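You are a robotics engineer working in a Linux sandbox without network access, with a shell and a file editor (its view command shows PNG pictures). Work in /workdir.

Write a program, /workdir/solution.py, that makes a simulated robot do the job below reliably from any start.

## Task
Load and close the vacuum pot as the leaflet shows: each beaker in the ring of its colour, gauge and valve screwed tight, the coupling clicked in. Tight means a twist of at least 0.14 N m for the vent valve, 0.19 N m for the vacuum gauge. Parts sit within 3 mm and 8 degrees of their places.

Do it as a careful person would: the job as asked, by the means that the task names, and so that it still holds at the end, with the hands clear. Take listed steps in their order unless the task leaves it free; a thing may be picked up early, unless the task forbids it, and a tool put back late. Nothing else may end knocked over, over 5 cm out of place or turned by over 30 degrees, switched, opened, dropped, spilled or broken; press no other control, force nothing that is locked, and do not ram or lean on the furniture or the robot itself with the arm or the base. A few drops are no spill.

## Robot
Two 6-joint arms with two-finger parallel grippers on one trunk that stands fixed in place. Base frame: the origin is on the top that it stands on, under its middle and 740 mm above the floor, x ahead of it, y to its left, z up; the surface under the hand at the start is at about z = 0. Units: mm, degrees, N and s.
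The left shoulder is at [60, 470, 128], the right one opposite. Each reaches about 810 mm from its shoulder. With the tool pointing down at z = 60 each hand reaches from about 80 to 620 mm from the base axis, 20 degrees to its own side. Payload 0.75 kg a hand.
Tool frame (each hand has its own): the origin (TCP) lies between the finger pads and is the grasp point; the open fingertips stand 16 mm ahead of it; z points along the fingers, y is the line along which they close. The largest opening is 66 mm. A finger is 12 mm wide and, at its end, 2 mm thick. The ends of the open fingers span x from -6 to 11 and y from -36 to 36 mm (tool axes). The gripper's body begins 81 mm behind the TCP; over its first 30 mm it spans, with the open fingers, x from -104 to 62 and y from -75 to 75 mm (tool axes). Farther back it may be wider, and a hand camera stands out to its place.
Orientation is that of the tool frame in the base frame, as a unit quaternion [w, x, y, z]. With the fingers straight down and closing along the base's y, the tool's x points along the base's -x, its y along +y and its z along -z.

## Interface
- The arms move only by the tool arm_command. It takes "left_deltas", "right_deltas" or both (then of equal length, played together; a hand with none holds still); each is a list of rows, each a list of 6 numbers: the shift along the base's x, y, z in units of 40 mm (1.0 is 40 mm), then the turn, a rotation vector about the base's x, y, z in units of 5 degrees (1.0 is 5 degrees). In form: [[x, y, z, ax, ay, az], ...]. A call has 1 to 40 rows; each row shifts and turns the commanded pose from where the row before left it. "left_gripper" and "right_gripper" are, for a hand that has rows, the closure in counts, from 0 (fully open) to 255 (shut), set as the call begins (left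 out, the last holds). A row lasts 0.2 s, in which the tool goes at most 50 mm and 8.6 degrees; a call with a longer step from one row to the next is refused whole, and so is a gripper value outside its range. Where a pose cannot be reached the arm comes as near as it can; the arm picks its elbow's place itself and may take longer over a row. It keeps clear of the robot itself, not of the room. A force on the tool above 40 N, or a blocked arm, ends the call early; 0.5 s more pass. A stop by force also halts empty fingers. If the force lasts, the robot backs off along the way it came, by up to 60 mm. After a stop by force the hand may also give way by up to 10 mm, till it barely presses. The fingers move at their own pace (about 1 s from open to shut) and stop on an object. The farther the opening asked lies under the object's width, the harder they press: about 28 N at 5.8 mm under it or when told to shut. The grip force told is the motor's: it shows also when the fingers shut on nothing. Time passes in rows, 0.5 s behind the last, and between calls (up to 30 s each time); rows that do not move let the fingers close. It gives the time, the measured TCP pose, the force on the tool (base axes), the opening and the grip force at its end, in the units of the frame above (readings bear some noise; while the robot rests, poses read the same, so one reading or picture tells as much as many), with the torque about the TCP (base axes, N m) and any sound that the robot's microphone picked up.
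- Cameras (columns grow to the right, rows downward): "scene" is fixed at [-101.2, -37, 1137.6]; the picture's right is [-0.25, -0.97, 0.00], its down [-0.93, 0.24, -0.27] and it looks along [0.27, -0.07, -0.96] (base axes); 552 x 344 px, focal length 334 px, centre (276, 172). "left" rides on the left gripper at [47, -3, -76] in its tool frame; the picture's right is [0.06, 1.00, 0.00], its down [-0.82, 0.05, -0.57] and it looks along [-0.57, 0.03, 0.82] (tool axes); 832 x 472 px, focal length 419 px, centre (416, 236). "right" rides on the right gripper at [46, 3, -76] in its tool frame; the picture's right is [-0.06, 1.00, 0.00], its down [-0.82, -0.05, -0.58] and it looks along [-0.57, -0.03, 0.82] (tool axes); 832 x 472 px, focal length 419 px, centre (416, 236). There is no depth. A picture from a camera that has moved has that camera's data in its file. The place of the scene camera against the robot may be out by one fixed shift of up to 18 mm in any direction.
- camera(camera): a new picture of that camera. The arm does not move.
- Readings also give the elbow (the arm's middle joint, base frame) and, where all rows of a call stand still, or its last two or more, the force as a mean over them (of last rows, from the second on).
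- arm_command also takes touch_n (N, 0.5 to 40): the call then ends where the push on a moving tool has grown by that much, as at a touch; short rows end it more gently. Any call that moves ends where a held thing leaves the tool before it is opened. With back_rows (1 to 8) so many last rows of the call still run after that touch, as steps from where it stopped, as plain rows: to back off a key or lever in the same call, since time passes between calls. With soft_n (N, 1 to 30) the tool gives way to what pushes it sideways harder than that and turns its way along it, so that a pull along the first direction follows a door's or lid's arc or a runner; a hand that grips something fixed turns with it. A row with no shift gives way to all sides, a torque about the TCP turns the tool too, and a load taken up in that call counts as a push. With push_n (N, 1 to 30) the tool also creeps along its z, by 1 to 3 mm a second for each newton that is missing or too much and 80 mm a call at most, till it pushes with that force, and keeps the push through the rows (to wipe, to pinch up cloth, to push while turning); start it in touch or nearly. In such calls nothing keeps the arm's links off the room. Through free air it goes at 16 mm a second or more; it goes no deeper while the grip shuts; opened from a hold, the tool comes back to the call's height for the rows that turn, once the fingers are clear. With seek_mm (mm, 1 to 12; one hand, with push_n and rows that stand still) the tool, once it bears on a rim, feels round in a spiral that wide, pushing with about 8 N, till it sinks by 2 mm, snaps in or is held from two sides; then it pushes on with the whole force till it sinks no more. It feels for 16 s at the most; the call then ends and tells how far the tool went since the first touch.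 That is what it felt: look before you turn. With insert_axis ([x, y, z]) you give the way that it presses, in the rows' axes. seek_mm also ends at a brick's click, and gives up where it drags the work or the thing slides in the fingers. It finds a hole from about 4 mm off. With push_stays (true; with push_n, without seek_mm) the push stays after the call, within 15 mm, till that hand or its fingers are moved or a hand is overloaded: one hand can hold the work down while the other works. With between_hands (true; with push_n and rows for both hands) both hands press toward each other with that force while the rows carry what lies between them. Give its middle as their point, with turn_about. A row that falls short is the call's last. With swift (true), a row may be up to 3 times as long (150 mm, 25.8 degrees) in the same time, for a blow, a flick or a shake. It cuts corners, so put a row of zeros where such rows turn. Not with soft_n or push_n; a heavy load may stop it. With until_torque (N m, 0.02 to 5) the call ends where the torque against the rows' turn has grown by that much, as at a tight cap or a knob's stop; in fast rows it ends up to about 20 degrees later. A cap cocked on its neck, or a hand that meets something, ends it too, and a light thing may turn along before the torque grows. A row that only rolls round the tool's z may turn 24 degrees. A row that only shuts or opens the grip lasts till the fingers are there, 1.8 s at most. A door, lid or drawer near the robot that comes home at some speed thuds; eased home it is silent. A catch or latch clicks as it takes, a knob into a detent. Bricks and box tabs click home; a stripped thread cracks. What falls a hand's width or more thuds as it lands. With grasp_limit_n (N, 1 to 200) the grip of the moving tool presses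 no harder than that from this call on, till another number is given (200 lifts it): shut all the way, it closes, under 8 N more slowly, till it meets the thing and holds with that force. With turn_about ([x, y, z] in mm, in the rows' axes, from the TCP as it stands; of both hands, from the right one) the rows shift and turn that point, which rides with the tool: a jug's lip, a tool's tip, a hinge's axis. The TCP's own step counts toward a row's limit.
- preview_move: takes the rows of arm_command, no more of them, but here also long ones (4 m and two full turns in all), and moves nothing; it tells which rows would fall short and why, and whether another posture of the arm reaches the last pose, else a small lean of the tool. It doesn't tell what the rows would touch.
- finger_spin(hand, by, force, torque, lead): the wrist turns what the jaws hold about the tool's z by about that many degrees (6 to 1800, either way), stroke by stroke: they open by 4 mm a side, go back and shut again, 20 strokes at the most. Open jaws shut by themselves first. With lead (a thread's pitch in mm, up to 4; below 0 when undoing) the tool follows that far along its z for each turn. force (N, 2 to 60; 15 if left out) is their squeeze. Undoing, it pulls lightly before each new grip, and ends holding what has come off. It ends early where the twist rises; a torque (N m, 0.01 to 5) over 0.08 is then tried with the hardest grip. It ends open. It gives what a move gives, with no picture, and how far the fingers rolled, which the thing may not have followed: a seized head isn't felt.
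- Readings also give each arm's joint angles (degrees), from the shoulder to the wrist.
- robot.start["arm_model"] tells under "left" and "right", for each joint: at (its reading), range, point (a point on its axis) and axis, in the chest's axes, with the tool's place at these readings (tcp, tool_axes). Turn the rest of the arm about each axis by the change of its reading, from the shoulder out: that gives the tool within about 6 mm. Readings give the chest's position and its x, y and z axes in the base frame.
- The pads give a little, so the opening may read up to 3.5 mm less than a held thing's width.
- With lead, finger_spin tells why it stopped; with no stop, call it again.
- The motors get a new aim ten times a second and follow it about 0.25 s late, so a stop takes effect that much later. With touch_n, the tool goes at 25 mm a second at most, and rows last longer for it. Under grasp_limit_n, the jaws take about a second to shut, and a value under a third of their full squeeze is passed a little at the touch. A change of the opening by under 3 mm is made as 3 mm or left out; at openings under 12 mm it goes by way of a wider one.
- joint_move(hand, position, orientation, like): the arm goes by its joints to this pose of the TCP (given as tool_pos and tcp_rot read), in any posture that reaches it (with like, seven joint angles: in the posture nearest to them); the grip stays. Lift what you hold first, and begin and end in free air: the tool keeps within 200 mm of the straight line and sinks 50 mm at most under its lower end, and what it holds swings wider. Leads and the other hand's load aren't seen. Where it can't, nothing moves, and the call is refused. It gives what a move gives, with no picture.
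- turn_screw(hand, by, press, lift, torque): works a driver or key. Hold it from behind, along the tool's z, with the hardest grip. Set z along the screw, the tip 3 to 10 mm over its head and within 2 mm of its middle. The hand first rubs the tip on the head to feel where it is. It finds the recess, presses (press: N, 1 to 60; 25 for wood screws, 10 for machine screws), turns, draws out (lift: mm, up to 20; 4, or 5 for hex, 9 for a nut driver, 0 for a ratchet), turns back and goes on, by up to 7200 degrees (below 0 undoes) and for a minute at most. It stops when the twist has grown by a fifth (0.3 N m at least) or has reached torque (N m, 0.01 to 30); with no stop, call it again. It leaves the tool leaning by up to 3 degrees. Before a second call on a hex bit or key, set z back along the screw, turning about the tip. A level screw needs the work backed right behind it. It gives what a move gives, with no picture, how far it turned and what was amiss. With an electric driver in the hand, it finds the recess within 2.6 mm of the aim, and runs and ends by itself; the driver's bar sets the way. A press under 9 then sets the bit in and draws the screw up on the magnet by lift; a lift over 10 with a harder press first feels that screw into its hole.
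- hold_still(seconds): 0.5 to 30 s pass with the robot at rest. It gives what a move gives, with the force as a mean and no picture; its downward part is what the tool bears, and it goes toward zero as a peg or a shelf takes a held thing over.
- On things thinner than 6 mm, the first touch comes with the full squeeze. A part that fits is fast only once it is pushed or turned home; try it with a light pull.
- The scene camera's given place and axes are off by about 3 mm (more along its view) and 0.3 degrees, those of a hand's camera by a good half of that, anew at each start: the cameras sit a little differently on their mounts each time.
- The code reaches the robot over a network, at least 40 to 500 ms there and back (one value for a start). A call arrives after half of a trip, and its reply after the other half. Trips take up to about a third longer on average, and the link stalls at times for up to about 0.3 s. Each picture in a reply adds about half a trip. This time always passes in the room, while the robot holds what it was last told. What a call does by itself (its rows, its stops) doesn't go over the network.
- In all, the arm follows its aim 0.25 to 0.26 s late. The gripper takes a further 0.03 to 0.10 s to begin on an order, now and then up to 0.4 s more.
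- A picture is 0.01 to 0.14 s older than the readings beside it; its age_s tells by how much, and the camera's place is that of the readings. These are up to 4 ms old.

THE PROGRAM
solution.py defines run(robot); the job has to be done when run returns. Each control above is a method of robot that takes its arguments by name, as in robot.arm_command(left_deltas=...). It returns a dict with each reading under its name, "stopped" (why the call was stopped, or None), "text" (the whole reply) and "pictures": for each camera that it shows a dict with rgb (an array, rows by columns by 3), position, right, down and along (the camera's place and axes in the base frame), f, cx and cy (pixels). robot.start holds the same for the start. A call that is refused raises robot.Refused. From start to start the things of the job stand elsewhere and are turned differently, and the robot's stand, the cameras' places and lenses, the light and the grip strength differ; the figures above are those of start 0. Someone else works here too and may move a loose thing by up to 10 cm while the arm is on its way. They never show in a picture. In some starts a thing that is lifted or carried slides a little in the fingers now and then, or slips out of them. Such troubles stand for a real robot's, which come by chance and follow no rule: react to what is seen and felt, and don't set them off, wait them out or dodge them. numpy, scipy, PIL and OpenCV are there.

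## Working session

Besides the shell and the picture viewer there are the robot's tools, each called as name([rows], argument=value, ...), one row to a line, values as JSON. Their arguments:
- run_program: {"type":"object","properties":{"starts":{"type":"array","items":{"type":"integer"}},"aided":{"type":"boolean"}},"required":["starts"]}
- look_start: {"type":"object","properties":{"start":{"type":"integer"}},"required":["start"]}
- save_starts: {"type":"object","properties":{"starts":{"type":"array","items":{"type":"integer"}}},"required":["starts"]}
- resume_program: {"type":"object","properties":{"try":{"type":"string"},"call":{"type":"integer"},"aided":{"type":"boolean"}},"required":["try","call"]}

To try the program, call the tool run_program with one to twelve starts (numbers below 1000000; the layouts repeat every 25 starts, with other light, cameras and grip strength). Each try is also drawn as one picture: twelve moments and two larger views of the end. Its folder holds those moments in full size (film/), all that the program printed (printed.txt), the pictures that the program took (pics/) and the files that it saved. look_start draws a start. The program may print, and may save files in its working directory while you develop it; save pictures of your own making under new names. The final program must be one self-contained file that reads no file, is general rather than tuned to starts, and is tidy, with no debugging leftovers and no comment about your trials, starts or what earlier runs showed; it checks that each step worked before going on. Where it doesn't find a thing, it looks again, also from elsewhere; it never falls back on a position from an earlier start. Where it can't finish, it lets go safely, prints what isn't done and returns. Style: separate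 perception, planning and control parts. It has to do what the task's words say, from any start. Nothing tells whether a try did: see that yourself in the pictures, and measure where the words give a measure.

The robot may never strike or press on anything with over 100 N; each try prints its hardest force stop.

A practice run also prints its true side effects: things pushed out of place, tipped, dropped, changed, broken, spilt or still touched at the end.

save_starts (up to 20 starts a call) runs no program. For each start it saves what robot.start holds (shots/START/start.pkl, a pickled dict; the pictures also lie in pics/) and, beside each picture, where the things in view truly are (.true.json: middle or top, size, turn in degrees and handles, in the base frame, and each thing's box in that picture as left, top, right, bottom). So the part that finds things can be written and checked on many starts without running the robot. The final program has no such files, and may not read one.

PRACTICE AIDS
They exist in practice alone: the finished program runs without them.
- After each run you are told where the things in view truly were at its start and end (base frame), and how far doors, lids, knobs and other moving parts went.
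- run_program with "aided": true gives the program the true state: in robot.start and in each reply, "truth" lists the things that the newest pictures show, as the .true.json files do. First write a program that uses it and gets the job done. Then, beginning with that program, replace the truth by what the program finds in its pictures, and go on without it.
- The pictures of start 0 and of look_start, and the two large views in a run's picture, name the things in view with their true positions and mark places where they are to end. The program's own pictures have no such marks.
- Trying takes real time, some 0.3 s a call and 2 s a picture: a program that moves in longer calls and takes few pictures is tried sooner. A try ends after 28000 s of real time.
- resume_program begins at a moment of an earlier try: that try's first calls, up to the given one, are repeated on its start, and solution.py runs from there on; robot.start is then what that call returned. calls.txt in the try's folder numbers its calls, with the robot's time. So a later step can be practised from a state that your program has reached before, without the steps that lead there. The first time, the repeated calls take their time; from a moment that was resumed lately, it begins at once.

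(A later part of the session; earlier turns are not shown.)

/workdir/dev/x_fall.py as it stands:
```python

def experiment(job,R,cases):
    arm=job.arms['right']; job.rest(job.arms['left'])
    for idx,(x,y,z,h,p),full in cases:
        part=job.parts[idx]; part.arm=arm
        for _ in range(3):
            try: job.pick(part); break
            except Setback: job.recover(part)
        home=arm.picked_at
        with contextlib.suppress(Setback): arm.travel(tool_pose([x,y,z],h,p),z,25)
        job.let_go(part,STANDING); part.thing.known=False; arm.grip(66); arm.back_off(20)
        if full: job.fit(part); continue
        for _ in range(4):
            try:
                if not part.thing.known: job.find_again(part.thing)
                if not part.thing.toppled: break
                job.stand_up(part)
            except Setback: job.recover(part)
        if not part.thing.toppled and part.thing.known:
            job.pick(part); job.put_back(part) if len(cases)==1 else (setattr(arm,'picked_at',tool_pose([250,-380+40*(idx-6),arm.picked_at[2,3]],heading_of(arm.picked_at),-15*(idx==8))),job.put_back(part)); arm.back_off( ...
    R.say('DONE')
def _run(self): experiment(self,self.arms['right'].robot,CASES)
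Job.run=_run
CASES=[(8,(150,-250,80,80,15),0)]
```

```bash
cd /workdir; sed -n 420,520p src/50_job.py; cat src/30_control.py
```

```text
            other.travel(watch_pose(other.side, part.target()[:3, 3]), TRAVEL_HEIGHT)
        else:
            self.rest(other)
        if not part.engaged:
            if part.thing.holder is None:
                self.pick(part)
            self.enter(part, arms)
        if isinstance(part, Threaded) and not part.fastened:
            self.screw_in(part)
        elif isinstance(part, Coupling) and not part.fastened:
            self.click_in(part)
        elif not part.engaged:
            self.set_down(part, arms)
        self.inspect(part, arms)

    def recover(self, part):
        """After a setback: notice what has left the fingers and get the hand clear."""
        arm = part.arm
        if part.thing.holder:
            arm.relax()
        if part.thing.holder and part.engaged:
            self.let_go(part, variances(0.7, 2.5, 1.0, 0.1))
        if part.thing.holder and arm.opening < 4:
            self.let_go(part, STANDING)
            part.thing.known = False
        if part.thing.holder:
            self.scene.loosen(part.thing, self.HELD_DRIFTS[1])
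            part.search = SeatSearch(part.play)
        if arm and arm.tool[2, 3] < TRAVEL_HEIGHT - 30:
            arm.back_off(12)

    def fit(self, part):
        for _ in range(self.ATTEMPTS):
            try:
                return self.attempt(part)
            except Setback as setback:
                print(f"Setback: {setback}.")
                with contextlib.suppress(Setback):
                    self.recover(part)
        raise Setback(f"the {part.thing.name} could not be fitted")

    def put_back(self, part):
        """Set a part that is still in the hand down where it came from, unless it stands in its port."""
        arm = part.arm
        with contextlib.suppress(Setback):
            if not part.engaged:
                above = arm.above(arm.picked_at, 8)
                arm.travel(above, self.carrying_height(part), 20)
                arm.settle(above, part.slack)
                arm.sink(10)
        self.let_go(part, STANDING)

    def withdraw(self):
        """Leave both hands empty and clear of the work."""
        for part in self.parts:
            with contextlib.suppress(Setback):
                if part.thing.holder:
                    self.put_back(part)
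        for arm in sorted(self.arms.values(), key=lambda arm: abs(arm.tool[1, 3]), reverse=True):
            with contextlib.suppress(Setback):
                self.rest(arm)

    def verify(self):
        """A last look at the closed pot: whatever no longer sits in its place does not count as done."""
        arm = self.arms["right"]
        self.rest(self.other(arm))
        pictures = self.tour(arm, poses_showing(arm, self.lid.position, 2))
        for part in self.parts:
            if self.lid in part.thing.stack:
                self.scene.track(part.thing.stack, pictures, self.STANDING_DRIFTS)
        for part in self.parts:
            part.placed = part.is_seated(4.0)
        if not all(part.placed for part in self.parts):
            raise Setback("something has come out of place")

    def run(self):
        self.survey()
        for part in self.parts:
            self.fit(part)
        self.verify()


def run(robot):
    job = Job(robot)
    try:
        job.run()
        print("The vacuum pot is loaded and closed.")
    except (Setback, ArithmeticError, ValueError, cv2.error) as failure:
        print(f"Giving up: {failure}. Not done:", ", ".join(part.thing.name for part in job.parts if not part.placed))
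    finally:
        job.withdraw()


# --------------------------------------------------------------------------------------
# Control
# --------------------------------------------------------------------------------------

FULL_OPENING = 66.0
FIRM = 200.0
SHOULDER = np.eye(6)[1]
ROW_UNITS = np.array([40, 40, 40, 5, 5, 5])
ROW_GRAIN = np.array([0.1, 0.1, 0.1, 0.01, 0.01, 0.01])


def read_joints(reply, side):
    """The six joint angles, refined by the more finely told TCP pose."""
    told = np.delete(np.array(reply[side + "_joint angles"], float), 2)
    w, x, y, z = reply[side + "_tcp_rot"]
    tool = pose(reply[side + "_tool_pos"], Rotation.from_quat([x, y, z, w]).as_matrix())
    nominal = forward(side, told)[0]
    weights = 1 / np.array([0.1, 0.1, 0.1, 0.06, 0.06, 0.06])
    slopes = weights[:, None] * jacobian(side, told, nominal[:3, 3])
    misfit = weights * pose_error(nominal, tool)
    return told + np.linalg.solve(slopes.T @ slopes + np.eye(6) / 0.04 ** 2, slopes.T @ misfit)


class Arm:
    """One arm, steered in true coordinates.

    Each joint sags under gravity and sticks within a dead band round its aim. The arm's
    aim is therefore set ahead of the wanted angles by the expected lag.
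    """

    GIVE = np.array([0.0, 0.185, 0.1, 1.2, 1.2, 0.0])
    LOADED = np.array([0.0, 1.0, 1.0, 0.0, 0.0, 0.0])
    JUMP = np.array([0.08, 0.15, 0.12, 0.12, 0.13, 0.12])

    def __init__(self, robot, side):
        self.robot = robot
        self.side = side
        self.calibration = Calibration(side)
        self.load, self.picked_at = 0.0, None
        self.clicked = False
        self.bias = np.zeros(6)
        self.margin = 1.0
        self._read(robot.start)
        self.calibration.read_mount(self.joints, camera_pose(robot.start["pictures"][side]))
        self.take_aim()

    @property
    def tool(self):
        return self.calibration.tool(self.joints)

    @property
    def rolled(self):
        """How far the wrist is rolled clockwise, as seen from above."""
        return self.joints[5] * MIRROR[self.side]

    def _order(self, control, **arguments):
        try:
            reply = control(**arguments)
        except self.robot.Refused as refusal:
            raise Setback(f"the {self.side} arm refused a move: {refusal}") from refusal
        self._read(reply)
        return reply

    def _read(self, reply):
        self.joints = read_joints(reply, self.side)
        self.force = np.array(reply[self.side + "_ft_force"], float)
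        self.twist = float(reply[self.side + "_ft_torque"][2])
        self.opening = float(reply[self.side + "_gripper_width"])
        self.clicked |= "snap" in reply["text"]

    def take_aim(self):
        """Give the arm a known aim at the place where it stands, edging outwards if that is too near its own foot."""
        for _ in range(4):
            self.aim, self.drive = self.joints + self._lag(self.joints)[0], np.zeros(6)
            tool = forward(self.side, self.aim)[0]
            self.command = pose(tool[:3, 3].round(1), tool[:3, :3])
            x, y, z, w = Rotation.from_matrix(tool[:3, :3]).as_quat()
            with contextlib.suppress(Setback):
                self._order(self.robot.joint_move, hand=self.side, position=self.command[:3, 3].tolist(),
                            orientation=[w, x, y, z], like=np.insert(self.aim, 2, 0).tolist())
                return
            step = np.r_[3 * direction(azimuth(self.side, tool[:3, 3])), 0, 0, 0]
            self._order(self.robot.arm_command, **{self.side + "_deltas": [(step / ROW_UNITS).tolist()]})

    def _lag(self, joints, push=0.0):
        """Middle and half width of each joint's dead band, while the tool presses down with `push`."""
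        tool, points, axes = forward(self.side, joints)
        masses = ((1, 0.79, 0.25 * points[1] + 0.75 * points[2]), (2, 0.74, 0.37 * points[2] + 0.63 * points[3]),
                  (5, 0.8, apply(tool, [15, 0, -115])), (5, self.load - push / 9.81, tool[:3, 3]))
        torques = sum((np.arange(6) <= link) * (np.cross(centre - points, [0, 0, -9.81e-3 * mass]) * axes).sum(axis=1)
                      for link, mass, centre in masses)
        return self.bias - self.GIVE * torques, np.array([0.16, 0.55 + 0.055 * abs(torques[1]), 0.42, 0.18, 0.22, 0.18])

    def _rows(self, aims, row_turn):
        """Rows that lead the commanded pose through the joint aims, without their rounding adding up."""
        for aim in aims:
            goal = forward(self.side, aim)[0]
            step = pose_error(self.command, goal)
            count = int(max(np.linalg.norm(step[:3]) / 48, np.linalg.norm(step[3:]) / row_turn)) + 1
            for left in range(count, 0, -1):
                step = np.round(pose_error(self.command, goal) / left / ROW_GRAIN) * ROW_GRAIN
                self.command = pose(self.command[:3, 3] + step[:3], turn(step[3:]) @ self.command[:3, :3])
                yield (step / ROW_UNITS).tolist()

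    def _play(self, aims, opening=None, row_turn=8.3, **options):
        """Play the joint aims; whatever cuts them short leaves the arm's own aim unknown."""
        rows = list(self._rows(aims, row_turn))
        if opening is not None:
            options[self.side + "_gripper"] = int(round(255 * (1 - np.clip(opening / FULL_OPENING, 0, 1))))
        try:
            for first in range(0, len(rows), 40):
                options[self.side + "_deltas"] = rows[first:first + 40]
                reply = self._order(self.robot.arm_command, **options)
                if reply["stopped"]:
                    raise Setback(f"the {self.side} arm was {reply['stopped']}")
                if "out of reach" in reply["text"]:
                    self.margin = min(self.margin + 1.5, 6.0)
                    raise Setback(f"the {self.side} arm fell short")
        except Setback:
            self.take_aim()
            raise
        self.aim = np.array(aims[-1])

    def _follow(self, path, free=True):
        """Lead the joints along a path, allowing for sag and dead bands.

        The dead bands of shoulder and elbow are wide and roughly known, so their short steps start from
        the lag that they have. A move in `free` air tells where the dead bands truly lie.
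        """
        start, start_lag, start_drive = self.joints, self.aim - self.joints, self.drive
        start_middle = self._lag(start)[0]
        reached, drive, travel, aims = start.copy(), start_drive * self.LOADED, np.zeros(6), []
        for joints in path:
            moving = np.abs(joints - reached) > 0.03
            drive[moving] = np.sign(joints - reached)[moving]
            travel[moving] += np.abs(joints - reached)[moving]
            reached[moving] = joints[moving]
            middle, half = self._lag(joints)
            near = start_lag + middle - start_middle + 0.7 * half * (drive - start_drive)
            share = self.LOADED * np.exp(-(travel / 0.6) ** 2)
            aims.append(reached + share * near + (1 - share) * (middle + drive * half))
        self._play(aims + aims[-1:])
        moved = self.joints - start
        if np.abs(self.joints - reached).max() > 6:
            raise Setback(f"the {self.side} arm did not get where it was sent")
        self.drive = drive * np.where((np.abs(moved) < 0.04) & (travel > 0.04), 0.7, 1.0)
        if free:
            expected = middle + half * np.where(travel > 0.6, drive, np.sign(moved))
            self.bias += 0.12 * (np.abs(moved) > 0.12) * np.clip(self.aim - self.joints - expected, -0.6, 0.6)

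    def snap(self):
        """A picture from the arm at rest, whose camera pose is also the best reading of the joints."""
        if self.drive.any():
            self.relax()
        shot = self.robot.camera(camera=self.side)["pictures"][self.side]
        self.calibration.read_mount(self.joints, camera_pose(shot))
        self.joints = self.calibration.joints_behind(camera_pose(shot))
        return Picture(shot, self.calibration, self.opening)

    def reaches(self, goal):
        return within_range(self.calibration.joints(goal))

    def is_free(self, goal):
        """Whether the arm, opened as it is, can get to a pose and a margin beyond without meeting the robot itself."""
        if not self.reaches(goal):
            return False
        joints = self.calibration.joints(shifted(goal, -self.margin * direction(azimuth(self.side, goal[:3, 3]))))
        middle, half = self._lag(joints)
        aim = joints + middle + half * np.sign(joints - self.joints)
        step = pose_error(self.command, forward(self.side, aim)[0])
        reply = self.robot.preview_move(**{self.side + "_deltas": [(step / ROW_UNITS).tolist()]})
        return "fall short" not in reply["text"]

    def move(self, goal, speed=35.0, free=True):
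        """Go to a pose in a straight line, easing in and out; `speed` is in mm a row."""
        if not self.reaches(goal):
            raise Setback(f"the {self.side} arm cannot reach {np.round(goal[:3, 3])}")
        start, swing = self.tool[:3, 3], self.calibration.joints(goal) - self.joints
        rows = int(1.5 * max(np.linalg.norm(goal[:3, 3] - start), np.abs(swing).max() * 4.5) / speed) + 1
        phase = np.arange(1, rows + 1) / rows
        path = [self.calibration.joints(pose(start + (goal[:3, 3] - start) * part,
                                             self.calibration.tool(self.joints + swing * part)[:3, :3]))
                for part in phase ** 2 * (3 - 2 * phase)]
        self._follow(path, free)

    def nudge(self, goal, slack, point=(0, 0, 0), free=True):
        """A small move made with as few joints as will do, since each joint that moves adds its own jump.

        `slack` is what may be off: sideways and in height (mm), in tilt and in heading (degrees).
        """
        weights = 1 / np.array(slack, float)[[0, 0, 1, 2, 2, 3]]
        error = weights * pose_error(self.tool, goal, point)
        place = apply(forward(self.side, self.joints)[0], point)
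        slopes = weights[:, None] * jacobian(self.side, self.joints, place)
        scatter = (self.JUMP * np.linalg.norm(slopes, axis=0)) ** 2
        options = []
        for used in itertools.product(*[(0.0, 1.0)] * 5, [float(abs(error[5]) > 0.5)]):
            step = np.linalg.lstsq(slopes * used, error, rcond=None)[0]
            if np.abs(step).max() > 0.03:
                options.append((np.sum((error - slopes @ step) ** 2) + scatter @ used, step))
        if options:
            self._follow([self.joints + min(options, key=lambda option: option[0])[1]], free)

    def lifted(self, tool, height):
        """The pose raised to a height, and drawn in towards the shoulder as far as the arm's reach demands."""
        via = at_height(tool, max(height, tool[2, 3]))
        inward = -2 * direction(azimuth(self.side, via[:3, 3]))
        return next(filter(self.reaches, (shifted(via, inward * steps) for steps in range(25))), via)

    def raised(self, tool, height):
        return self.lifted(tool, tool[2, 3] + height)

    def is_near(self, goal):
        return np.linalg.norm((goal - self.tool)[:2, 3]) < 15 and abs(wrap(heading_of(goal) - heading_of(self.tool))) < 20

    def travel(self, goal, height, speed=35.0):
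        """Rise to `height`, cross over and come down to a pose."""
        if not self.is_near(goal):
            for end in (self.tool, goal):
                if end[2, 3] < height - 5:
                    self.move(self.lifted(end, height), speed)
        self.move(goal, speed)

    def is_at(self, goal, slack, point=(0, 0, 0)):
        error = pose_error(self.tool, goal, point)
        sizes = np.hypot(*error[:2]), abs(error[2]), np.hypot(*error[3:5]), abs(error[5])
        return bool(np.all(np.less(sizes, slack)))

    def settle(self, goal, slack, point=(0, 0, 0), tries=10):
        for _ in range(tries):
            if self.is_at(goal, slack, point):
                return
            self.nudge(goal, slack, point)

    def relax(self, rows=1, **options):
        """Put the aim in the middle of the dead bands, where the arm neither pushes nor creeps."""
        self._play([self.joints + self._lag(self.joints)[0]] * rows, **options)
        self.drive = np.zeros(6)

    def grip(self, opening, limit=FIRM):
        self.relax(1 if opening else 3, opening=opening, grasp_limit_n=limit)

    def above(self, goal, height):
        """The pose from which sinking by `height` leads to the goal."""
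        joints = self.calibration.joints(goal)
        return self.calibration.tool(joints + SHOULDER * height / jacobian(self.side, joints, goal[:3, 3])[2, 1])

    def sink(self, depth):
        """Feel downwards by the shoulder alone, until the tool is `depth` lower or bears on something."""
        middle, half = self._lag(self.joints)
        aim, top = self.joints + middle + 0.8 * half * SHOULDER, self.tool[2, 3]
        step = -1.3 / jacobian(self.side, self.joints, self.tool[:3, 3])[2, 1]
        while top - self.tool[2, 3] < depth and (aim - self.joints - middle)[1] < 1.85 * half[1]:
            aim = aim + step * SHOULDER
            self._play([aim])
        self.drive = SHOULDER.copy()

    def back_off(self, height):
        """Rise by the shoulder alone, which keeps the tool from scraping sideways."""
        self.relax()
        goal = self.tool[2, 3] + height
        for _ in range(3):
            if self.tool[2, 3] < goal - 1.5:
                self._follow([self.calibration.joints(self.above(self.tool, goal - self.tool[2, 3]))], free=False)

    def press(self, force):
        """Press straight down from where the tool stands."""
        way = np.linalg.solve(jacobian(self.side, self.joints, self.tool[:3, 3]), [0, 0, -1, 0, 0, 0])
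        middle, half = self._lag(self.joints, force)
        self.drive = np.clip(way / 0.03, -1, 1) * [0, 1, 1, 0, 0, 0]
        self._play([self.joints + middle + self.drive * half] * 2)

    def roll(self, angle, sink=0.0):
        """Roll the wrist clockwise, as seen from above, while the aim sinks by `sink`."""
        rows = int(abs(angle) / 22) + 1
        lowered = solve_joints(self.side, shifted(forward(self.side, self.aim)[0], [0, 0, -sink]))
        change = np.r_[(lowered - self.aim)[:5], angle * MIRROR[self.side]]
        self.drive[5] = np.sign(change[5])
        self._play([self.aim + change * (row + 1) / rows for row in range(rows)], row_turn=23.5)
```

```bash
cd /workdir; cat dev/wrap.py; cat dev/sum.sh dev/tr.sh dev/ed.py
```

```text
# ---- development wrapper ----
import pickle,time,base64,traceback,zlib
np.set_printoptions(suppress=True,linewidth=220,precision=1)
TN={'pot':'vacuum pot','carrier':'beaker carrier','lid':'acrylic lid','sealing ring':'sealing ring','red beaker':'red resin beaker','white beaker':'white resin beaker','grey beaker':'grey resin beaker','vacuum gauge':'vacuum gauge','vent valve':'vent valve','hose coupling':'hose coupling'}
class Rec:
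    def __init__(s,robot):
        s.r=robot; s.start=robot.start; s.Refused=robot.Refused; s.clock=0; s.n=s.n0=0; s.truth=[]; s.f=open('trace.txt','w'); s.g=open('log.pk','wb'); s.t0=time.time()
    def say(s,*a): print('%d %.0f'%(s.n,s.clock),*a,file=s.f,flush=True)
    def __getattr__(s,n):
        def f(**k):
            if s.n-s.n0>LIMIT: raise SystemError('call limit')
            rep=getattr(s.r,n)(**k); s.n+=1; s.clock=rep.get('clock',s.clock)
            if n=='camera': s.truth=rep.get('truth') or []; s.shot=rep['pictures'][k['camera']]
            x=[l for l in rep.get('text','').split('\n') if not l.startswith(('left','right','chest','clock')) and l]
            if n!='camera' and n!='preview_move' and (x or rep.get('stopped')): s.say('   reply',n,x,rep.get('stopped'))
            return rep
        return f
def state_of(job):
    return dict(cal={s:(a.calibration.mount,a.calibration.errors.copy(),a.bias.copy(),a.load,a.joints.copy(),a.opening,a.aim.copy(),a.calibration.mount_readings) for s,a in job.arms.items()},cov=job.scene.covariance.astype(np.float32),
      things=[(t.place,t.holder.side if t.holder else job.scene.things.index(t.base) if t.base else None,t.known) for t in job.scene.things],postures=[t.postures.index(t.shape) for t in job.scene.things],parts=[dict({k:getattr(p,k) for k in ('placed','fastened','engaged','turned','heading','picked_at','released_at') if hasattr(p,k)},arm=p.arm and p.arm.side) for p in job.parts])
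def restore(job,st):
    for s,a in job.arms.items(): a.calibration.mount,a.calibration.errors,a.bias,a.load=st['cal'][s][:4]; a.calibration.mount_readings=(st['cal'][s]+(1,))[7]
    job.scene.covariance=st['cov'].astype(float)
    for t,(p,h,k) in zip(job.scene.things,st['things']): t.place,t.holder,t.base,t.known=p,job.arms.get(h),job.scene.things[h] if isinstance(h,int) else None,k
    for t,i in zip(job.scene.things,st.get('postures',[])): t.shape=t.postures[i]
    for p,d in zip(job.parts,st['parts']):
        if isinstance(d,tuple): d=dict(placed=d[0],fastened=d[1],turned=d[2],engaged=d[0] or d[2]>0,arm=d[3][0],picked_at=d[3][1])
        p.__dict__.update(d,arm=job.arms.get(d['arm']))
def instrument(R):
    def true(t):
        c=[x for x in R.truth if x['name']==TN[t.name]]
        if not c: return ''
        c=min(c,key=lambda x:np.hypot(*(np.array(x['centre'][:2])-t.position[:2])))
        if t.toppled: return 'TRUE-est %s t%d z%d'%(np.array(c['centre'])-apply(t.pose@t.shape.tipping,[0,0,c['size'][2]/2]),c['tilt'],c['foot_top_z'][0])
        m=apply(t.pose,[0,0,(c['foot_top_z'][1]-c['foot_top_z'][0])/2])
        return 'TRUE-est %s y%.0f t%d z%d'%(np.array(c['centre'])-m,wrap(c['yaw']+90-yaw_of(t.pose)) if t.shape.keyed else 0,c['tilt'],c['foot_top_z'][0])
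    def hook(cls,name,after=None,before=None):
        old=getattr(cls,name)
        def new(self,*a,**k):
            if before: before(self,*a,**k)
            r=old(self,*a,**k)
            if after: after(self,r,*a,**k)
            return r
        setattr(cls,name,new)
    def observe(S,t,p):
        si=S.sight(t,p); su=S.fuse(t,si) if si else -1
        R.say('  obs',t.name,'H' if t.holder else '',p.calibration.side[0],'#%d'%p.n,'sup %.2f n%d s%.0f'%(si.support,si.count,su) if si else 'NONE',t.position,'tilt %.1f'%tilt_of(t.pose),true(t))
        return si is not None and su<S.GATE
    Scene.observe=observe
    def snapped(arm,p):
        job=R.job; p.n=R.n; sh=dict(R.shot); sh['rgb']=cv2.imencode('.png',np.asarray(sh['rgb'],np.uint8),[cv2.IMWRITE_PNG_COMPRESSION,1])[1]
        pickle.dump((R.n,arm.side,sh,R.truth,state_of(job)),R.g); R.g.flush()
    hook(Arm,'snap',snapped)
    def st(A): return '%s %s h%.0f f%s tw%.2f w%.1f'%(A.side[0],A.tool[:3,3],heading_of(A.tool),A.force.round(),A.twist,A.opening)
    hook(Arm,'move',lambda A,r,g,*a,**k:R.say(' move',st(A),'e',-pose_error(A.tool,g)[:3]))
    hook(Arm,'settle',lambda A,r,g,s,point=(0,0,0),*a,**k:R.say(' settle',st(A),'e',-pose_error(A.tool,g,point)))
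    for n in ('sink','roll','press','grip','back_off'): hook(Arm,n,lambda A,r,*a,n=n,**k:R.say(' '+n,np.round(a,1),st(A)))
    for n in ('pick','stand_up','set_down','enter','screw_in','click_in','inspect','recover','line_up'):
        hook(Job,n,before=lambda J,p,*a,n=n,**k:R.say(n.upper(),p.thing.name,'real %.0f'%(time.time()-R.t0),(a[1:],p.search.aim) if n=='line_up' else ''))
    hook(Job,'find_again',before=lambda J,t:R.say('FIND',t.name),after=lambda J,r,t:R.say('FOUND',t.name,t.position,getattr(t.shape,'tilt',0),'%.0f'%yaw_of(t.pose),true(t)))
    def save(J,p,tag='fit'): pickle.dump(state_of(J),open('state_%d.pkl'%R.n,'wb')); R.say('CHECKPOINT',R.n,tag,p.thing.name)
    hook(Job,'fit',before=save)
    for n in ('enter','screw_in','click_in'): hook(Job,n,before=lambda J,p,*a,n=n:save(J,p,n))
    hook(Job,'inspect',lambda J,r,p,a:R.say('PLACED',p.thing.name,p.deviation()[0],'%.1f %.1f'%p.deviation()[1:]))
    hook(Job,'goes_in',lambda J,r,p,a:R.say('ENTERED' if r else 'MISSED',p.thing.name,p.deviation()[0],'%.1f %.1f ins %.1f'%(*p.deviation()[1:],p.insertion()),'grip',apply(p.thing.place,[0,0,p.grip_height]),'%.1f'%tilt_of(p.thing.place)))
    hook(Job,'tighten',lambda J,r,p:R.say('TIGHT',p.thing.name,'%.0f %.2f'%(p.turned,p.tightness()),' '.join('%d'%(100*x) for x in p.twists)))
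    hook(Job,'verify',lambda J,r:R.say('VERIFIED',*['%.1f'%np.linalg.norm(p.deviation()[0]) for p in J.parts]))
    hook(Job,'survey',lambda J,r:[R.say('  found',t.name,t.position,'%.1f'%yaw_of(t.pose)) for t in J.scene.things])
    jf=open('joints.txt','w'); play=Arm._play
    def played(A,aims,*a,**k):
        import sys as _s
        q=A.joints.copy(); t=A.tool[:3,3]; mid=A._lag(q)[0]; play(A,aims,*a,**k); f=_s._getframe(1); nm=f.f_code.co_name
        if nm=='_follow': nm=f.f_back.f_code.co_name
        F=lambda v:' '.join('%5.2f'%x for x in v)
        print(R.n,A.side[0],nm[:6].ljust(6),'| ask',F(A.aim-q-mid),'| dq',F(A.joints-q),'| dx',F(A.tool[:3,3]-t),'| q',F(A.joints),'| b',F(A.bias[:5]),'| t %.2f'%R.clock,'| lag',F(A.aim-A.joints),'| load %.2f'%A.load,file=jf,flush=True)
    Arm._play=played
    old=Setback.__init__
    def init(e,m): old(e,m); R.say('SETBACK',m)
    Setback.__init__=init
real_run=run
def run(robot):
    global Job
    R=Rec(robot); instrument(R)
    try:
        if RESUME:
            st=pickle.loads(zlib.decompress(base64.b64decode(RESUME))); R.n=R.n0=st['n']
            robot.start['pictures']={s:dict(position=[0,0,0],right=[1,0,0],down=[0,1,0],along=[0,0,1]) for s in SIDES}
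            job=Job(R); restore(job,st); job.survey=lambda:None
            fit=job.fit; job.fit=lambda p:None if p.placed or (STOP and job.parts.index(p)>=STOP) else fit(p)
        else: job=Job(R)
        R.job=job; Job=lambda r:job; real_run(R)
    except Exception:
        R.say(traceback.format_exc()); print(traceback.format_exc()[-300:])
    R.say('END real %.0f cpu %.0f'%(time.time()-R.t0,time.process_time()))
#!/bin/bash
# sum.sh RUNGLOB : key events
for d in /workdir/runs/$1*; do echo "== $(basename $d)"; /workdir/dev/tr.sh $(basename $d) | grep -E "^[0-9]+ [0-9]+ (${2:-SETBACK|MISSED|FOUND|TIGHT|END})|Error|^  File" | cut -c1-${3:-150}; done
#!/bin/bash
# tr.sh RUNGLOB : compact trace
cat /workdir/runs/$1*/trace.txt | sed 's/  */ /g; s/\[ /[/g; s/ \]/]/g; s/\. / /g; s/\.\]/]/g; s/-0\.\([0-9]\)/-.\1/g; s/ 0\.\([0-9]\)/ .\1/g; s/TRUE-est/T/; s/ beaker//'
def edit(f,*pairs):
    f='/workdir/'+f; s=open(f).read()
    for a,b in zip(pairs[::2],pairs[1::2]):
        if isinstance(a,tuple):
            i=s.index(a[0]); j=s.index(a[1],i+1) if a[1] else len(s); s=s[:i]+b+s[j:]
        else:
            assert s.count(a)==1,(s.count(a),a); s=s.replace(a,b)
    open(f,'w').write(s)
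```

```bash
cd /workdir; cp -r src /tmp/src_4; sed -i 's/40\*(idx-6)/40*(idx-7)/; s/(idx==8)/(idx==9)/; s/^CASES=.*/CASES=[(9,(150,-250,80,80,15),0)]/' dev/x_fall.py; LIMIT=1900 EXP=x_fall.py python dev/build.py dev 051_start126 619; cat src/25_scene.py
```

```text
# --------------------------------------------------------------------------------------
# Perception: where the things are
# --------------------------------------------------------------------------------------

def motions(offsets):
    """Poses of shifts and rotation vectors, six numbers each."""
    offsets = np.asarray(offsets, float)
    result = np.tile(np.eye(4), offsets.shape[:-1] + (1, 1))
    result[..., :3, :3] = Rotation.from_rotvec(np.radians(offsets[..., 3:])).as_matrix()
    result[..., :3, 3] = offsets[..., :3]
    return result


def offset_between(first, second):
    return pose_error(np.eye(4), inverse(first) @ second)


def variances(sideways, height, tilt, yaw):
    return np.diag(np.square([sideways, sideways, height, tilt, tilt, yaw], dtype=float))


def in_grip(along_pads, across_pads, swing, twist):
    """Covariance, in the tool's frame, of a thing that slides, swings and twists between the pads."""
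    return np.diag(np.square([0.6 * along_pads, across_pads, along_pads, 0.25 * swing, swing, twist], dtype=float))


def carried(place):
    """How small motions of a frame show as motions of something fixed to it at `place`."""
    back = place[:3, :3].T
    return np.block([[back, back @ np.radians(np.cross(place[:3, 3], np.eye(3)))], [np.zeros((3, 3)), back]])


SEARCH_REACH = 190.0
STANDING = variances(2, 0.1, 0.05, 2)
MISLAID = variances(30, 0.1, 0.05, 30)


def grid(*axes):
    return np.array(np.meshgrid(*axes, indexing="ij"), float).reshape(len(axes), -1).T


def steps_within(reach, step):
    count = int(np.ceil(reach / step))
    return np.arange(-count, count + 1) * step


def upright(place, z):
    return pose([place[0, 3], place[1, 3], z], about_z(yaw_of(place)))


class Thing:
    """Something on the table. Its `place` is given against the tool of the arm that holds it (`holder`), or
    against the thing that it has been put on (`base`), or else in the base frame."""

    def __init__(self, name, shape, foot_z):
        self.name, self.shape, self.foot_z = name, shape, foot_z
        self.postures = [shape] + TOPPLED.get(shape, [])
        self.place = pose([0, 0, foot_z])
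        self.holder = self.base = None
        self.known = False

    @property
    def pose(self):
        if self.holder:
            return self.holder.tool @ self.place
        return self.base.pose @ self.place if self.base else self.place

    @property
    def toppled(self):
        return self.shape is not self.postures[0]

    @property
    def stack(self):
        """The thing itself and all that it rests on."""
        return [self] + (self.base.stack if self.base else [])

    @property
    def position(self):
        return self.pose[:3, 3]

    def rides_with(self, picture):
        """Whether it is held by the hand whose camera took the picture."""
        return self.holder is not None and self.holder.calibration is picture.calibration

    def seen_from(self, picture):
        """Its pose in a picture's camera frame."""
        if self.rides_with(picture):
            return inverse(picture.calibration.camera_in_tool()) @ self.place
        return inverse(picture.camera) @ self.pose

    def pixel_size(self, picture):
        """How many mm a pixel spans at its top."""
        return np.linalg.norm(apply(self.seen_from(picture), [0, 0, self.shape.height])) / picture.focal


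class Sighting:
    """A shape fitted to the edges of one picture.

    `seen` is its pose in the camera's frame; an offset d from there has the log likelihood
    pull.d - d.information.d / 2. `support` is the share of its edges in view that the picture bears out.
    """

    def __init__(self, picture, outline, start, prior, window):
        self.picture, self.seen = picture, start
        self.information, self.pull = np.zeros((6, 6)), np.zeros(6)
        self.support = self.count = 0
        points, tangents, numbers = outline
        stiffness = np.linalg.inv(prior)
        for width in np.r_[np.geomspace(window, 2.0, 2 + int(window / 2)), 2.0]:
            shown = picture.shows(apply(self.seen, points))
            shown &= np.bincount(numbers, shown)[numbers] > 3
            if shown.sum() < 12:
                self.support = 0
                return
            self._refine(points[shown], tangents[shown], numbers[shown], width, start, stiffness)

    @property
    def merit(self):
        return self.support ** 4 * self.count

    def _refine(self, points, tangents, numbers, window, start, stiffness):
        """One robust step. Each edge has an offset of its own, for errors of the model and for blur."""
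        picture, rotation = self.picture, self.seen[:3, :3]
        placed = apply(self.seen, points)
        normals = picture.normals(placed, tangents @ rotation.T)
        misfit, quality = picture.edges_near(picture.project(placed), normals, window)
        scale = picture.focal / placed[:, 2:]
        outward = scale * np.c_[normals, -(normals * placed[:, :2]).sum(axis=1) / placed[:, 2]] @ rotation
        own = numbers[:, None] == np.unique(numbers)
        slopes = np.c_[outward, np.radians(np.cross(points, outward)), own]
        restraint = np.diag(np.r_[np.zeros(6), 1 / (0.25 ** 2 + (0.12 * (scale.T @ own)[0] / own.sum(axis=0)) ** 2)])
        prior = np.pad(stiffness, (0, own.shape[1]))
        drift = np.pad(offset_between(start, self.seen), (0, own.shape[1]))
        noise, step = window / 4, np.zeros(slopes.shape[1])
        for _ in range(4):
            weights = quality / (noise ** 2 + (misfit - slopes @ step) ** 2)
            normal = slopes.T @ (weights[:, None] * slopes) + restraint
            step = np.linalg.solve(normal + prior, slopes.T @ (weights * misfit) - prior @ drift)
        self.seen = self.seen @ motions(step[:6])
        self.information = normal[:6, :6] - normal[:6, 6:] @ np.linalg.solve(normal[6:, 6:], normal[6:, :6])
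        self.pull = stiffness @ (drift + step)[:6]
        self.count = len(points)
        self.support = float(np.mean((quality > 0) & (np.abs(misfit - slopes @ step) < 0.8)))
        self.detail = numbers, misfit - slopes[:, :6] @ step[:6], quality, scale[:, 0], picture.project(placed), normals


class Scene:
    """A Kalman filter over the errors of both arms and the places of all things."""

    GATE = 30.0
    NOISE = variances(0.15, 0.25, 0.15, 0.15)

    def __init__(self, calibrations, things):
        self.calibrations, self.things = list(calibrations), list(things)
        sizes = [len(Calibration.SPREAD)] * len(self.calibrations) + [6] * len(self.things)
        self.slots = {member: slice(end - size, end)
                      for member, size, end in zip(self.calibrations + self.things, sizes, np.cumsum(sizes))}
        self.covariance = np.zeros((sum(sizes), sum(sizes)))
        self.dice = np.random.default_rng(0)
        for calibration in self.calibrations:
            self.forget(calibration, np.diag(Calibration.SPREAD ** 2))

    def forget(self, member, covariance):
        """Keep the estimate of an arm's errors or of a thing's place, but start its uncertainty afresh."""
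        slot = self.slots[member]
        self.covariance[slot, :] = self.covariance[:, slot] = 0
        self.covariance[slot, slot] = covariance

    def loosen(self, thing, covariance):
        """Allow for a motion of a thing: in its own frame or, if it is held, in the tool's."""
        frame = carried(thing.place) if thing.holder else np.eye(6)
        self.covariance[self.slots[thing], self.slots[thing]] += frame @ covariance @ frame.T

    def put(self, thing, place, covariance, holder=None, base=None):
        thing.place, thing.holder, thing.base, thing.known = place, holder, base, True
        self.forget(thing, 0)
        self.loosen(thing, covariance)

    def slopes(self, thing, picture):
        """How the thing's pose in a picture depends on the state."""
        seen = thing.seen_from(picture)
        slopes = np.zeros((6, len(self.covariance)))
        for member in thing.stack:
            slopes[:, self.slots[member]] = carried(inverse(member.pose) @ thing.pose)
        for calibration in {picture.calibration, thing.holder.calibration if thing.holder else picture.calibration}:
            for index, errors in enumerate(np.eye(len(Calibration.SPREAD)) * 1e-3):
                calibration.errors += errors
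                slopes[:, self.slots[calibration].start + index] = offset_between(seen, thing.seen_from(picture)) / 1e-3
                calibration.errors -= errors
        return slopes

    def uncertainty(self, thing, picture):
        slopes = self.slopes(thing, picture)
        return slopes @ self.covariance @ slopes.T + self.NOISE

    def fuse(self, thing, sighting, roughness=1.0):
        """Take a sighting in, unless it is too surprising; returns how surprising it is."""
        slopes = self.slopes(thing, sighting.picture)
        shared = self.covariance @ slopes.T
        expected = slopes @ shared + self.NOISE * roughness ** 2
        information = sighting.information
        predicted = offset_between(sighting.seen, thing.seen_from(sighting.picture))
        gain = np.linalg.inv(np.eye(6) + information @ expected)
        force = gain @ (sighting.pull - information @ predicted)
        final = predicted + expected @ force
        surprise = final @ information @ final - 2 * sighting.pull @ final + force @ expected @ force
        if surprise < self.GATE:
            change = shared @ force
            self.covariance -= shared @ gain @ information @ shared.T
            self.covariance = (self.covariance + self.covariance.T) / 2
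            for calibration in self.calibrations:
                calibration.errors += change[self.slots[calibration]]
            for other in self.things:
                other.place = other.place @ motions(change[self.slots[other]])
            if thing.holder:
                meant = sighting.seen @ motions(predicted + slopes @ change)
                thing.place = thing.place @ motions(offset_between(thing.seen_from(sighting.picture), meant))
        return surprise

    def hidden(self, thing, seen, points, picture):
        """Which points of a thing, at the pose `seen`, lie behind itself or another thing."""
        hidden = thing.shape.hides(points, inverse(seen)[:3, 3])
        for other in self.things:
            if other.known and other is not thing:
                to_other = inverse(other.seen_from(picture))
                hidden |= other.shape.hides(apply(to_other @ seen, points), to_other[:3, 3])
        return hidden

    def fit(self, thing, picture, seen, prior, window):
        points, tangents, numbers = thing.shape.outline(inverse(seen)[:3, 3])
        open_view = ~self.hidden(thing, seen, points, picture)
        return Sighting(picture, (points[open_view], tangents[open_view], numbers[open_view]), seen, prior, window)

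    def match(self, thing, picture, poses, blur):
        """How well the picture's edges and colours go with the thing at each of many poses in the camera's frame."""
        shape, middle = thing.shape, poses[len(poses) // 2]
        points, tangents = shape.sketch
        kept = ~shape.hides(points, inverse(middle)[:3, 3])
        rotations = poses[:, :3, :3].transpose(0, 2, 1).astype(np.float32)
        origins = poses[:, None, :3, 3].astype(np.float32)
        placed = points[kept].astype(np.float32) @ rotations + origins
        normals = picture.normals(placed, tangents[kept].astype(np.float32) @ rotations)
        field = picture.measure("edges", blur, placed)
        scores = np.sum(field[..., 0] * (normals[..., 0] ** 2 - normals[..., 1] ** 2)
                        + field[..., 1] * 2 * normals[..., 0] * normals[..., 1], axis=1) / max(kept.sum(), 1)
        for colour, patch in shape.patches:
            shares = picture.measure(colour, blur, patch.astype(np.float32) @ rotations + origins)
            scores += 0.6 / len(shape.patches) * shares.mean(axis=1)
        return scores

    def search(self, thing, pictures, reach, turning=0.0):
        """The offsets from its place, within `reach` and `turning`, at which the thing matches the pictures best."""
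        views = [(picture, thing.seen_from(picture)) for picture in pictures]
        pixel = min(thing.pixel_size(picture) for picture in pictures)
        deviations = np.sqrt(np.diag(self.uncertainty(thing, pictures[0])))
        rise, tilt = deviations[2], deviations[3:5].max()
        rises = [0.0] if rise * thing.shape.radius < 500 * pixel ** 2 else [-1.3 * rise, 0.0, 1.3 * rise]

        def scores(offsets, step):
            blur, poses = float(np.ceil(1.1 * step / pixel)) / 2, motions(offsets)
            return sum(self.match(thing, picture, seen @ poses, blur) for picture, seen in views)

        def refine(peak):
            for scale in (1.0, 0.7, 0.45, 0.3):
                fineness = max(scale * step, 2 * pixel)
                if thing.shape.keyed and scale in (1.0, 0.45):
                    shifts = steps_within(2 * step * (scale == 1.0 and thing.shape.radius < 50), step)
                    near = grid(peak[0] + shifts, peak[1] + shifts, *peak[2:5], steps_within(turning, fineness))
                    peak = near[np.argmax(scores(near, fineness))]
                ray = inverse(views[0][1] @ motions(peak))[:3, 3]
                draws = scale * self.dice.normal(size=(150, 6)) * [step / 2, step / 2, rise, tilt, tilt, step * thing.shape.keyed]
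                draws[:, :2] += draws[:, 2:3] * np.clip(ray[:2] / ray[2], -2, 2)
                near = peak + np.vstack([np.zeros(6), draws])
                rated = scores(near, fineness)
                peak = near[np.argmax(rated)]
            return rated.max(), peak

        step = max(4 * pixel, reach / (50 if thing.shape.radius < 50 else 32))
        offsets = grid(steps_within(reach, step), steps_within(reach, step), rises, 0, 0, 0)
        offsets = offsets[self.is_vacant(thing, apply(thing.pose, offsets[:, :3]))]
        coarse, found = scores(offsets, step) if len(offsets) else np.zeros(1), []
        least = max(0.6 * coarse.max(), 0.02)
        while len(found) < 5 and coarse.max() > least:
            peak = offsets[np.argmax(coarse)]
            coarse[np.hypot(*(offsets - peak)[:, :2].T) < 2.5 * step] = -np.inf
            found.append(refine(peak))
        found.sort(key=lambda candidate: -candidate[0])
        return [peak for score, peak in found if score >= 0.8 * found[0][0]]

    def search_grip(self, thing, picture, spread):
        """The offsets, drawn from the uncertainty of a held thing's place, at which it matches the picture best."""
        seen, root = thing.seen_from(picture), np.linalg.cholesky(spread)

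        def ranked(centre, scale, count, blur):
            offsets = centre + scale * self.dice.normal(size=(count, 6)) @ root.T
            return offsets[np.argsort(-self.match(thing, picture, seen @ motions(offsets), blur))]

        offsets, peaks = ranked(np.zeros(6), 1.2, 5000, 3.0), []
        poses = seen @ motions(offsets)
        pixels = picture.project(thing.shape.sketch[0][::4] @ poses[:, :3, :3].transpose(0, 2, 1) + poses[:, None, :3, 3])
        while len(peaks) < 12 and len(offsets):
            peaks.append(offsets[0])
            apart = np.linalg.norm(pixels - pixels[0], axis=2).mean(axis=1) > 5
            offsets, pixels = offsets[apart], pixels[apart]
        for scale, blur in ((0.3, 2.0), (0.15, 1.5), (0.07, 1.0)):
            peaks = [ranked(peak, scale, 120, blur)[0] for peak in peaks]
        return [np.zeros(6)] + peaks

    def is_vacant(self, thing, positions):
        """Whether no other thing of a like size is known to stand at each of the positions."""
        vacant = np.ones(len(positions), bool)
        for other in self.things:
            if other.known and other is not thing and max(other.shape.radius, thing.shape.radius) < 30:
                apart = positions - other.position
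                vacant &= (np.hypot(apart[:, 0], apart[:, 1]) > other.shape.radius) | (np.abs(apart[:, 2]) > 30)
        return vacant

    def sight(self, thing, picture, reach=0.0, turning=0.0):
        """Fit the thing where it is expected, or within `reach` of there; None if it does not show."""
        seen, spread = thing.seen_from(picture), self.uncertainty(thing, picture)
        pixel = thing.pixel_size(picture)
        deviations = np.sqrt(np.diag(spread))
        reach, turning = max(reach, 3 * deviations[:2].max()), max(turning, min(3 * deviations[5], 180))
        blur = np.hypot(0.5 * deviations[2], thing.shape.radius * np.radians(deviations[3:5].max())) / pixel
        if thing.holder and max(reach, 3 * deviations[2]) > 6 * pixel:
            offsets = self.search_grip(thing, picture, spread)
        elif reach > 3 * pixel and not thing.holder:
            offsets = self.search(thing, [picture], reach, turning)
        else:
            offsets = [np.zeros(6)]
        support, share = (0.55, 0.15) if reach > 6 else (0.42, 0.05)
        if thing.rides_with(picture):
            support = 0.62 if reach > 9 else 0.72
        prior = spread + variances(3 * pixel, 0.1, 0.1, 1.5)
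        windows = [3.5] if blur < 1.5 else [3.5, 7.0]
        fits = [self.fit(thing, picture, seen @ motions(offset), prior, window) for offset in offsets for window in windows]
        fits = [fit for fit in fits if fit.support > support and fit.count >= max(20, share * thing.shape.size)]
        return max(fits, key=lambda fit: fit.merit, default=None)

    def observe(self, thing, picture):
        """Refine a known thing's place, and the arm's errors, by a picture; returns whether it showed there."""
        sighting = self.sight(thing, picture)
        return sighting is not None and self.fuse(thing, sighting) < self.GATE

    def track(self, things, pictures, drifts):
        """Observe a thing and what it rests on, allowing ever more drift until it shows; returns those that showed."""
        missing = list(things)
        for drift in drifts:
            covariance, sought = self.covariance.copy(), missing
            for thing in sought:
                self.loosen(thing, drift)
            missing = [thing for thing in sought if not any([self.observe(thing, picture) for picture in pictures])]
            if missing == sought:
                self.covariance = covariance
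            if things[0] not in missing:
                break
        return [thing for thing in things if thing not in missing]

    def calibrate(self, anchor, pictures):
        """A first estimate of an arm's errors from one large thing, which may be moved between two pictures."""
        calibration, height = pictures[0].calibration, anchor.place[2, 3]
        sightings = []
        for picture in pictures:
            sighting = self.sight(anchor, picture, SEARCH_REACH, 40 if sightings else 180)
            if sighting and sighting.support > 0.6:
                sightings.append(sighting)
                anchor.place = upright(picture.camera @ sighting.seen, height)
        if len(sightings) < 4:
            return False

        def explain(moved_at):
            calibration.errors[:] = 0
            for roughness in (20, 6, 4):
                self.forget(calibration, np.diag(Calibration.SPREAD ** 2))
                cost = 8.0 if moved_at else 0.0
                for number, sighting in enumerate(sightings):
                    if number in (0, moved_at):
                        self.put(anchor, upright(sighting.picture.camera @ sighting.seen, height), MISLAID)
                    cost += min(self.fuse(anchor, sighting, roughness), self.GATE)
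            return cost + np.sum((calibration.errors / Calibration.SPREAD) ** 2)

        explain(min(range(len(sightings)), key=explain))
        return True

    def discover(self, thing, pictures, reach):
        """Look for a standing thing, with all that it rests on, within `reach` of its place in several pictures at once."""
        bottom, origin = thing.stack[-1], thing.pose
        place = bottom.place
        for offset in self.search(thing, pictures, reach, 180):
            bottom.place = upright(origin @ motions(offset) @ inverse(origin) @ place, place[2, 3] + offset[2])
            if any(self.sight(thing, picture) for picture in pictures):
                return True
        bottom.place = place
        return False

    def recognise(self, thing, landmark, pictures, around, reach):
        """Find a thing within `reach` of a pose, at that height or on the ground and in any posture, by a landmark on it."""
        guesses = [(thing.shape, around[2, 3]), (thing.postures[0], thing.foot_z)]
        guesses += [(shape, BOARD_TOP / 2 + shape.rest()) for shape in thing.postures[1:]]
        best = 0.0, thing.shape, around
        for thing.shape, height in guesses:
            self.put(thing, at_height(around, height), variances(2, 4, 1.5 if thing.toppled else 0.05, 2))
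            if self.discover(landmark, pictures, reach):
                for thing.place in [thing.place] + [thing.place @ pose([0, 0, 0], about_z(180))] * thing.toppled:
                    merit = sum(sighting.merit for sighting in (self.sight(landmark, picture) for picture in pictures) if sighting)
                    if merit > max(best[0], 0.3 * landmark.shape.size):
                        best = merit, thing.shape, thing.place
        merit, thing.shape, place = best
        self.put(thing, place, variances(1.5, 1, 1.5 if thing.toppled else 0.05, 2))
        if merit and landmark.shape.key:
            self.orient(landmark, pictures)
        thing.known = merit > 0
        return thing.known

    def reconcile(self, pictures, roughness):
        """Estimate everything afresh from pictures of standing things, starting from what is known so far."""
        things = [thing for thing in self.things if thing.known]
        sightings = [(thing, self.sight(thing, picture)) for picture in pictures for thing in things]
        sightings = sorted((pair for pair in sightings if pair[1]), key=lambda pair: -pair[1].support * pair[1].count)
        for calibration in self.calibrations:
            self.forget(calibration, np.diag(Calibration.SPREAD ** 2))
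        for thing in things:
            self.put(thing, upright(thing.place, thing.foot_z), MISLAID)
        for thing, sighting in sightings:
            self.fuse(thing, sighting, roughness)

    def tone(self, thing, points, picture, channel):
        """A channel of the picture at points of a thing, leaving out glare; NaN where they do not show."""
        seen = thing.seen_from(picture)
        shown = picture.shows(apply(seen, points))
        if shown.any():
            shown &= ~self.hidden(thing, seen, points + [0, 0, 0.5], picture)
        if shown.mean() < 0.3:
            return np.nan
        return np.percentile(sample(channel, picture.project(apply(seen, points[shown]))[None]), 30)

    def orient(self, thing, pictures):
        """Turn a thing that is not round, with all that it rests on, to where its key shows best."""
        turns, number, high, low = thing.shape.key
        bottom, contrasts = thing.stack[-1], np.zeros(len(turns))
        places = [bottom.place @ pose([0, 0, 0], about_z(angle)) for angle in turns]
        for picture in pictures:
            channel = picture.tones()[number]
            for index, bottom.place in enumerate(places):
                contrast = self.tone(thing, high, picture, channel) - self.tone(thing, low, picture, channel)
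                contrasts[index] += np.nan_to_num(contrast)
        best = np.argmax(contrasts)
        self.put(bottom, places[best if abs(wrap(turns[best])) > 5 else 0], STANDING)
```

resume_program(try="runs/051_start126", call=619, aided=true)

```text
start 126: the program ran to its end; ended at 1024 s after 223 calls; force stops 0; side effects: none; picture: runs/056_start126/film.png
truly, at the start (base frame, mm): vacuum pot middle [185.0, -24.0, 37.0], turned -87.0 degrees; beaker carrier middle [80.0, 187.0, 37.0], turned -90.0 degrees; red resin beaker middle [236.0, -311.0, 34.0], turned -90.0 degrees; red resin beaker middle [236.0, -239.0, 34.0], turned -90.0 degrees; grey resin beaker middle [164.0, -239.0, 34.0], turned -90.0 degrees; white resin beaker middle [164.0, -311.0, 34.0], turned -90.0 degrees; sealing ring middle [200.0, -275.0, 14.0], turned -90.0 degrees; acrylic lid middle [219.0, 304.0, 30.0], turned -90.0 degrees; vacuum gauge middle [35.0, -265.0, 36.0], turned -90.0 degrees; vent valve middle [35.0, -190.0, 36.0], turned -90.0 degrees; hose coupling middle [35.0, -340.0, 37.0], turned -90.0 degrees; vacuum pot leaflet middle [443.0, -22.0, 133.0], turned -88.0 degrees; vacuum lid board middle [158.0, 255.0, 4.0], turned -90.0 degrees; beaker board middle [150.0, -275.0, 13.0], turned -90.0 degrees
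truly, at the end (base frame, mm): vacuum pot middle [185.0, -24.0, 37.0], turned -87.0 degrees; beaker carrier middle [185.0, -24.0, 37.0], turned -87.0 degrees; red resin beaker middle [156.0, -55.0, 38.0], turned -82.0 degrees; red resin beaker middle [214.0, 8.0, 38.0], turned -94.0 degrees; grey resin beaker middle [217.0, -52.0, 38.0], turned -11.0 degrees; white resin beaker middle [154.0, 6.0, 38.0], turned -7.0 degrees; sealing ring middle [186.0, -25.0, 75.0], turned -86.0 degrees; acrylic lid middle [185.0, -23.0, 90.0], turned -87.0 degrees; vacuum gauge middle [35.0, -266.0, 36.0], turned -90.0 degrees; vent valve middle [35.0, -190.0, 36.0], turned -90.0 degrees; hose coupling middle [201.0, -245.0, 34.0], turned 171.0 degrees; beaker board middle [150.0, -275.0, 13.0], turned -90.0 degrees; vacuum lid board middle [158.0, 255.0, 4.0], turned -90.0 degrees; vacuum pot leaflet middle [443.0, -22.0, 133.0], turned -88.0 degrees
The vacuum pot is loaded and closed.
```

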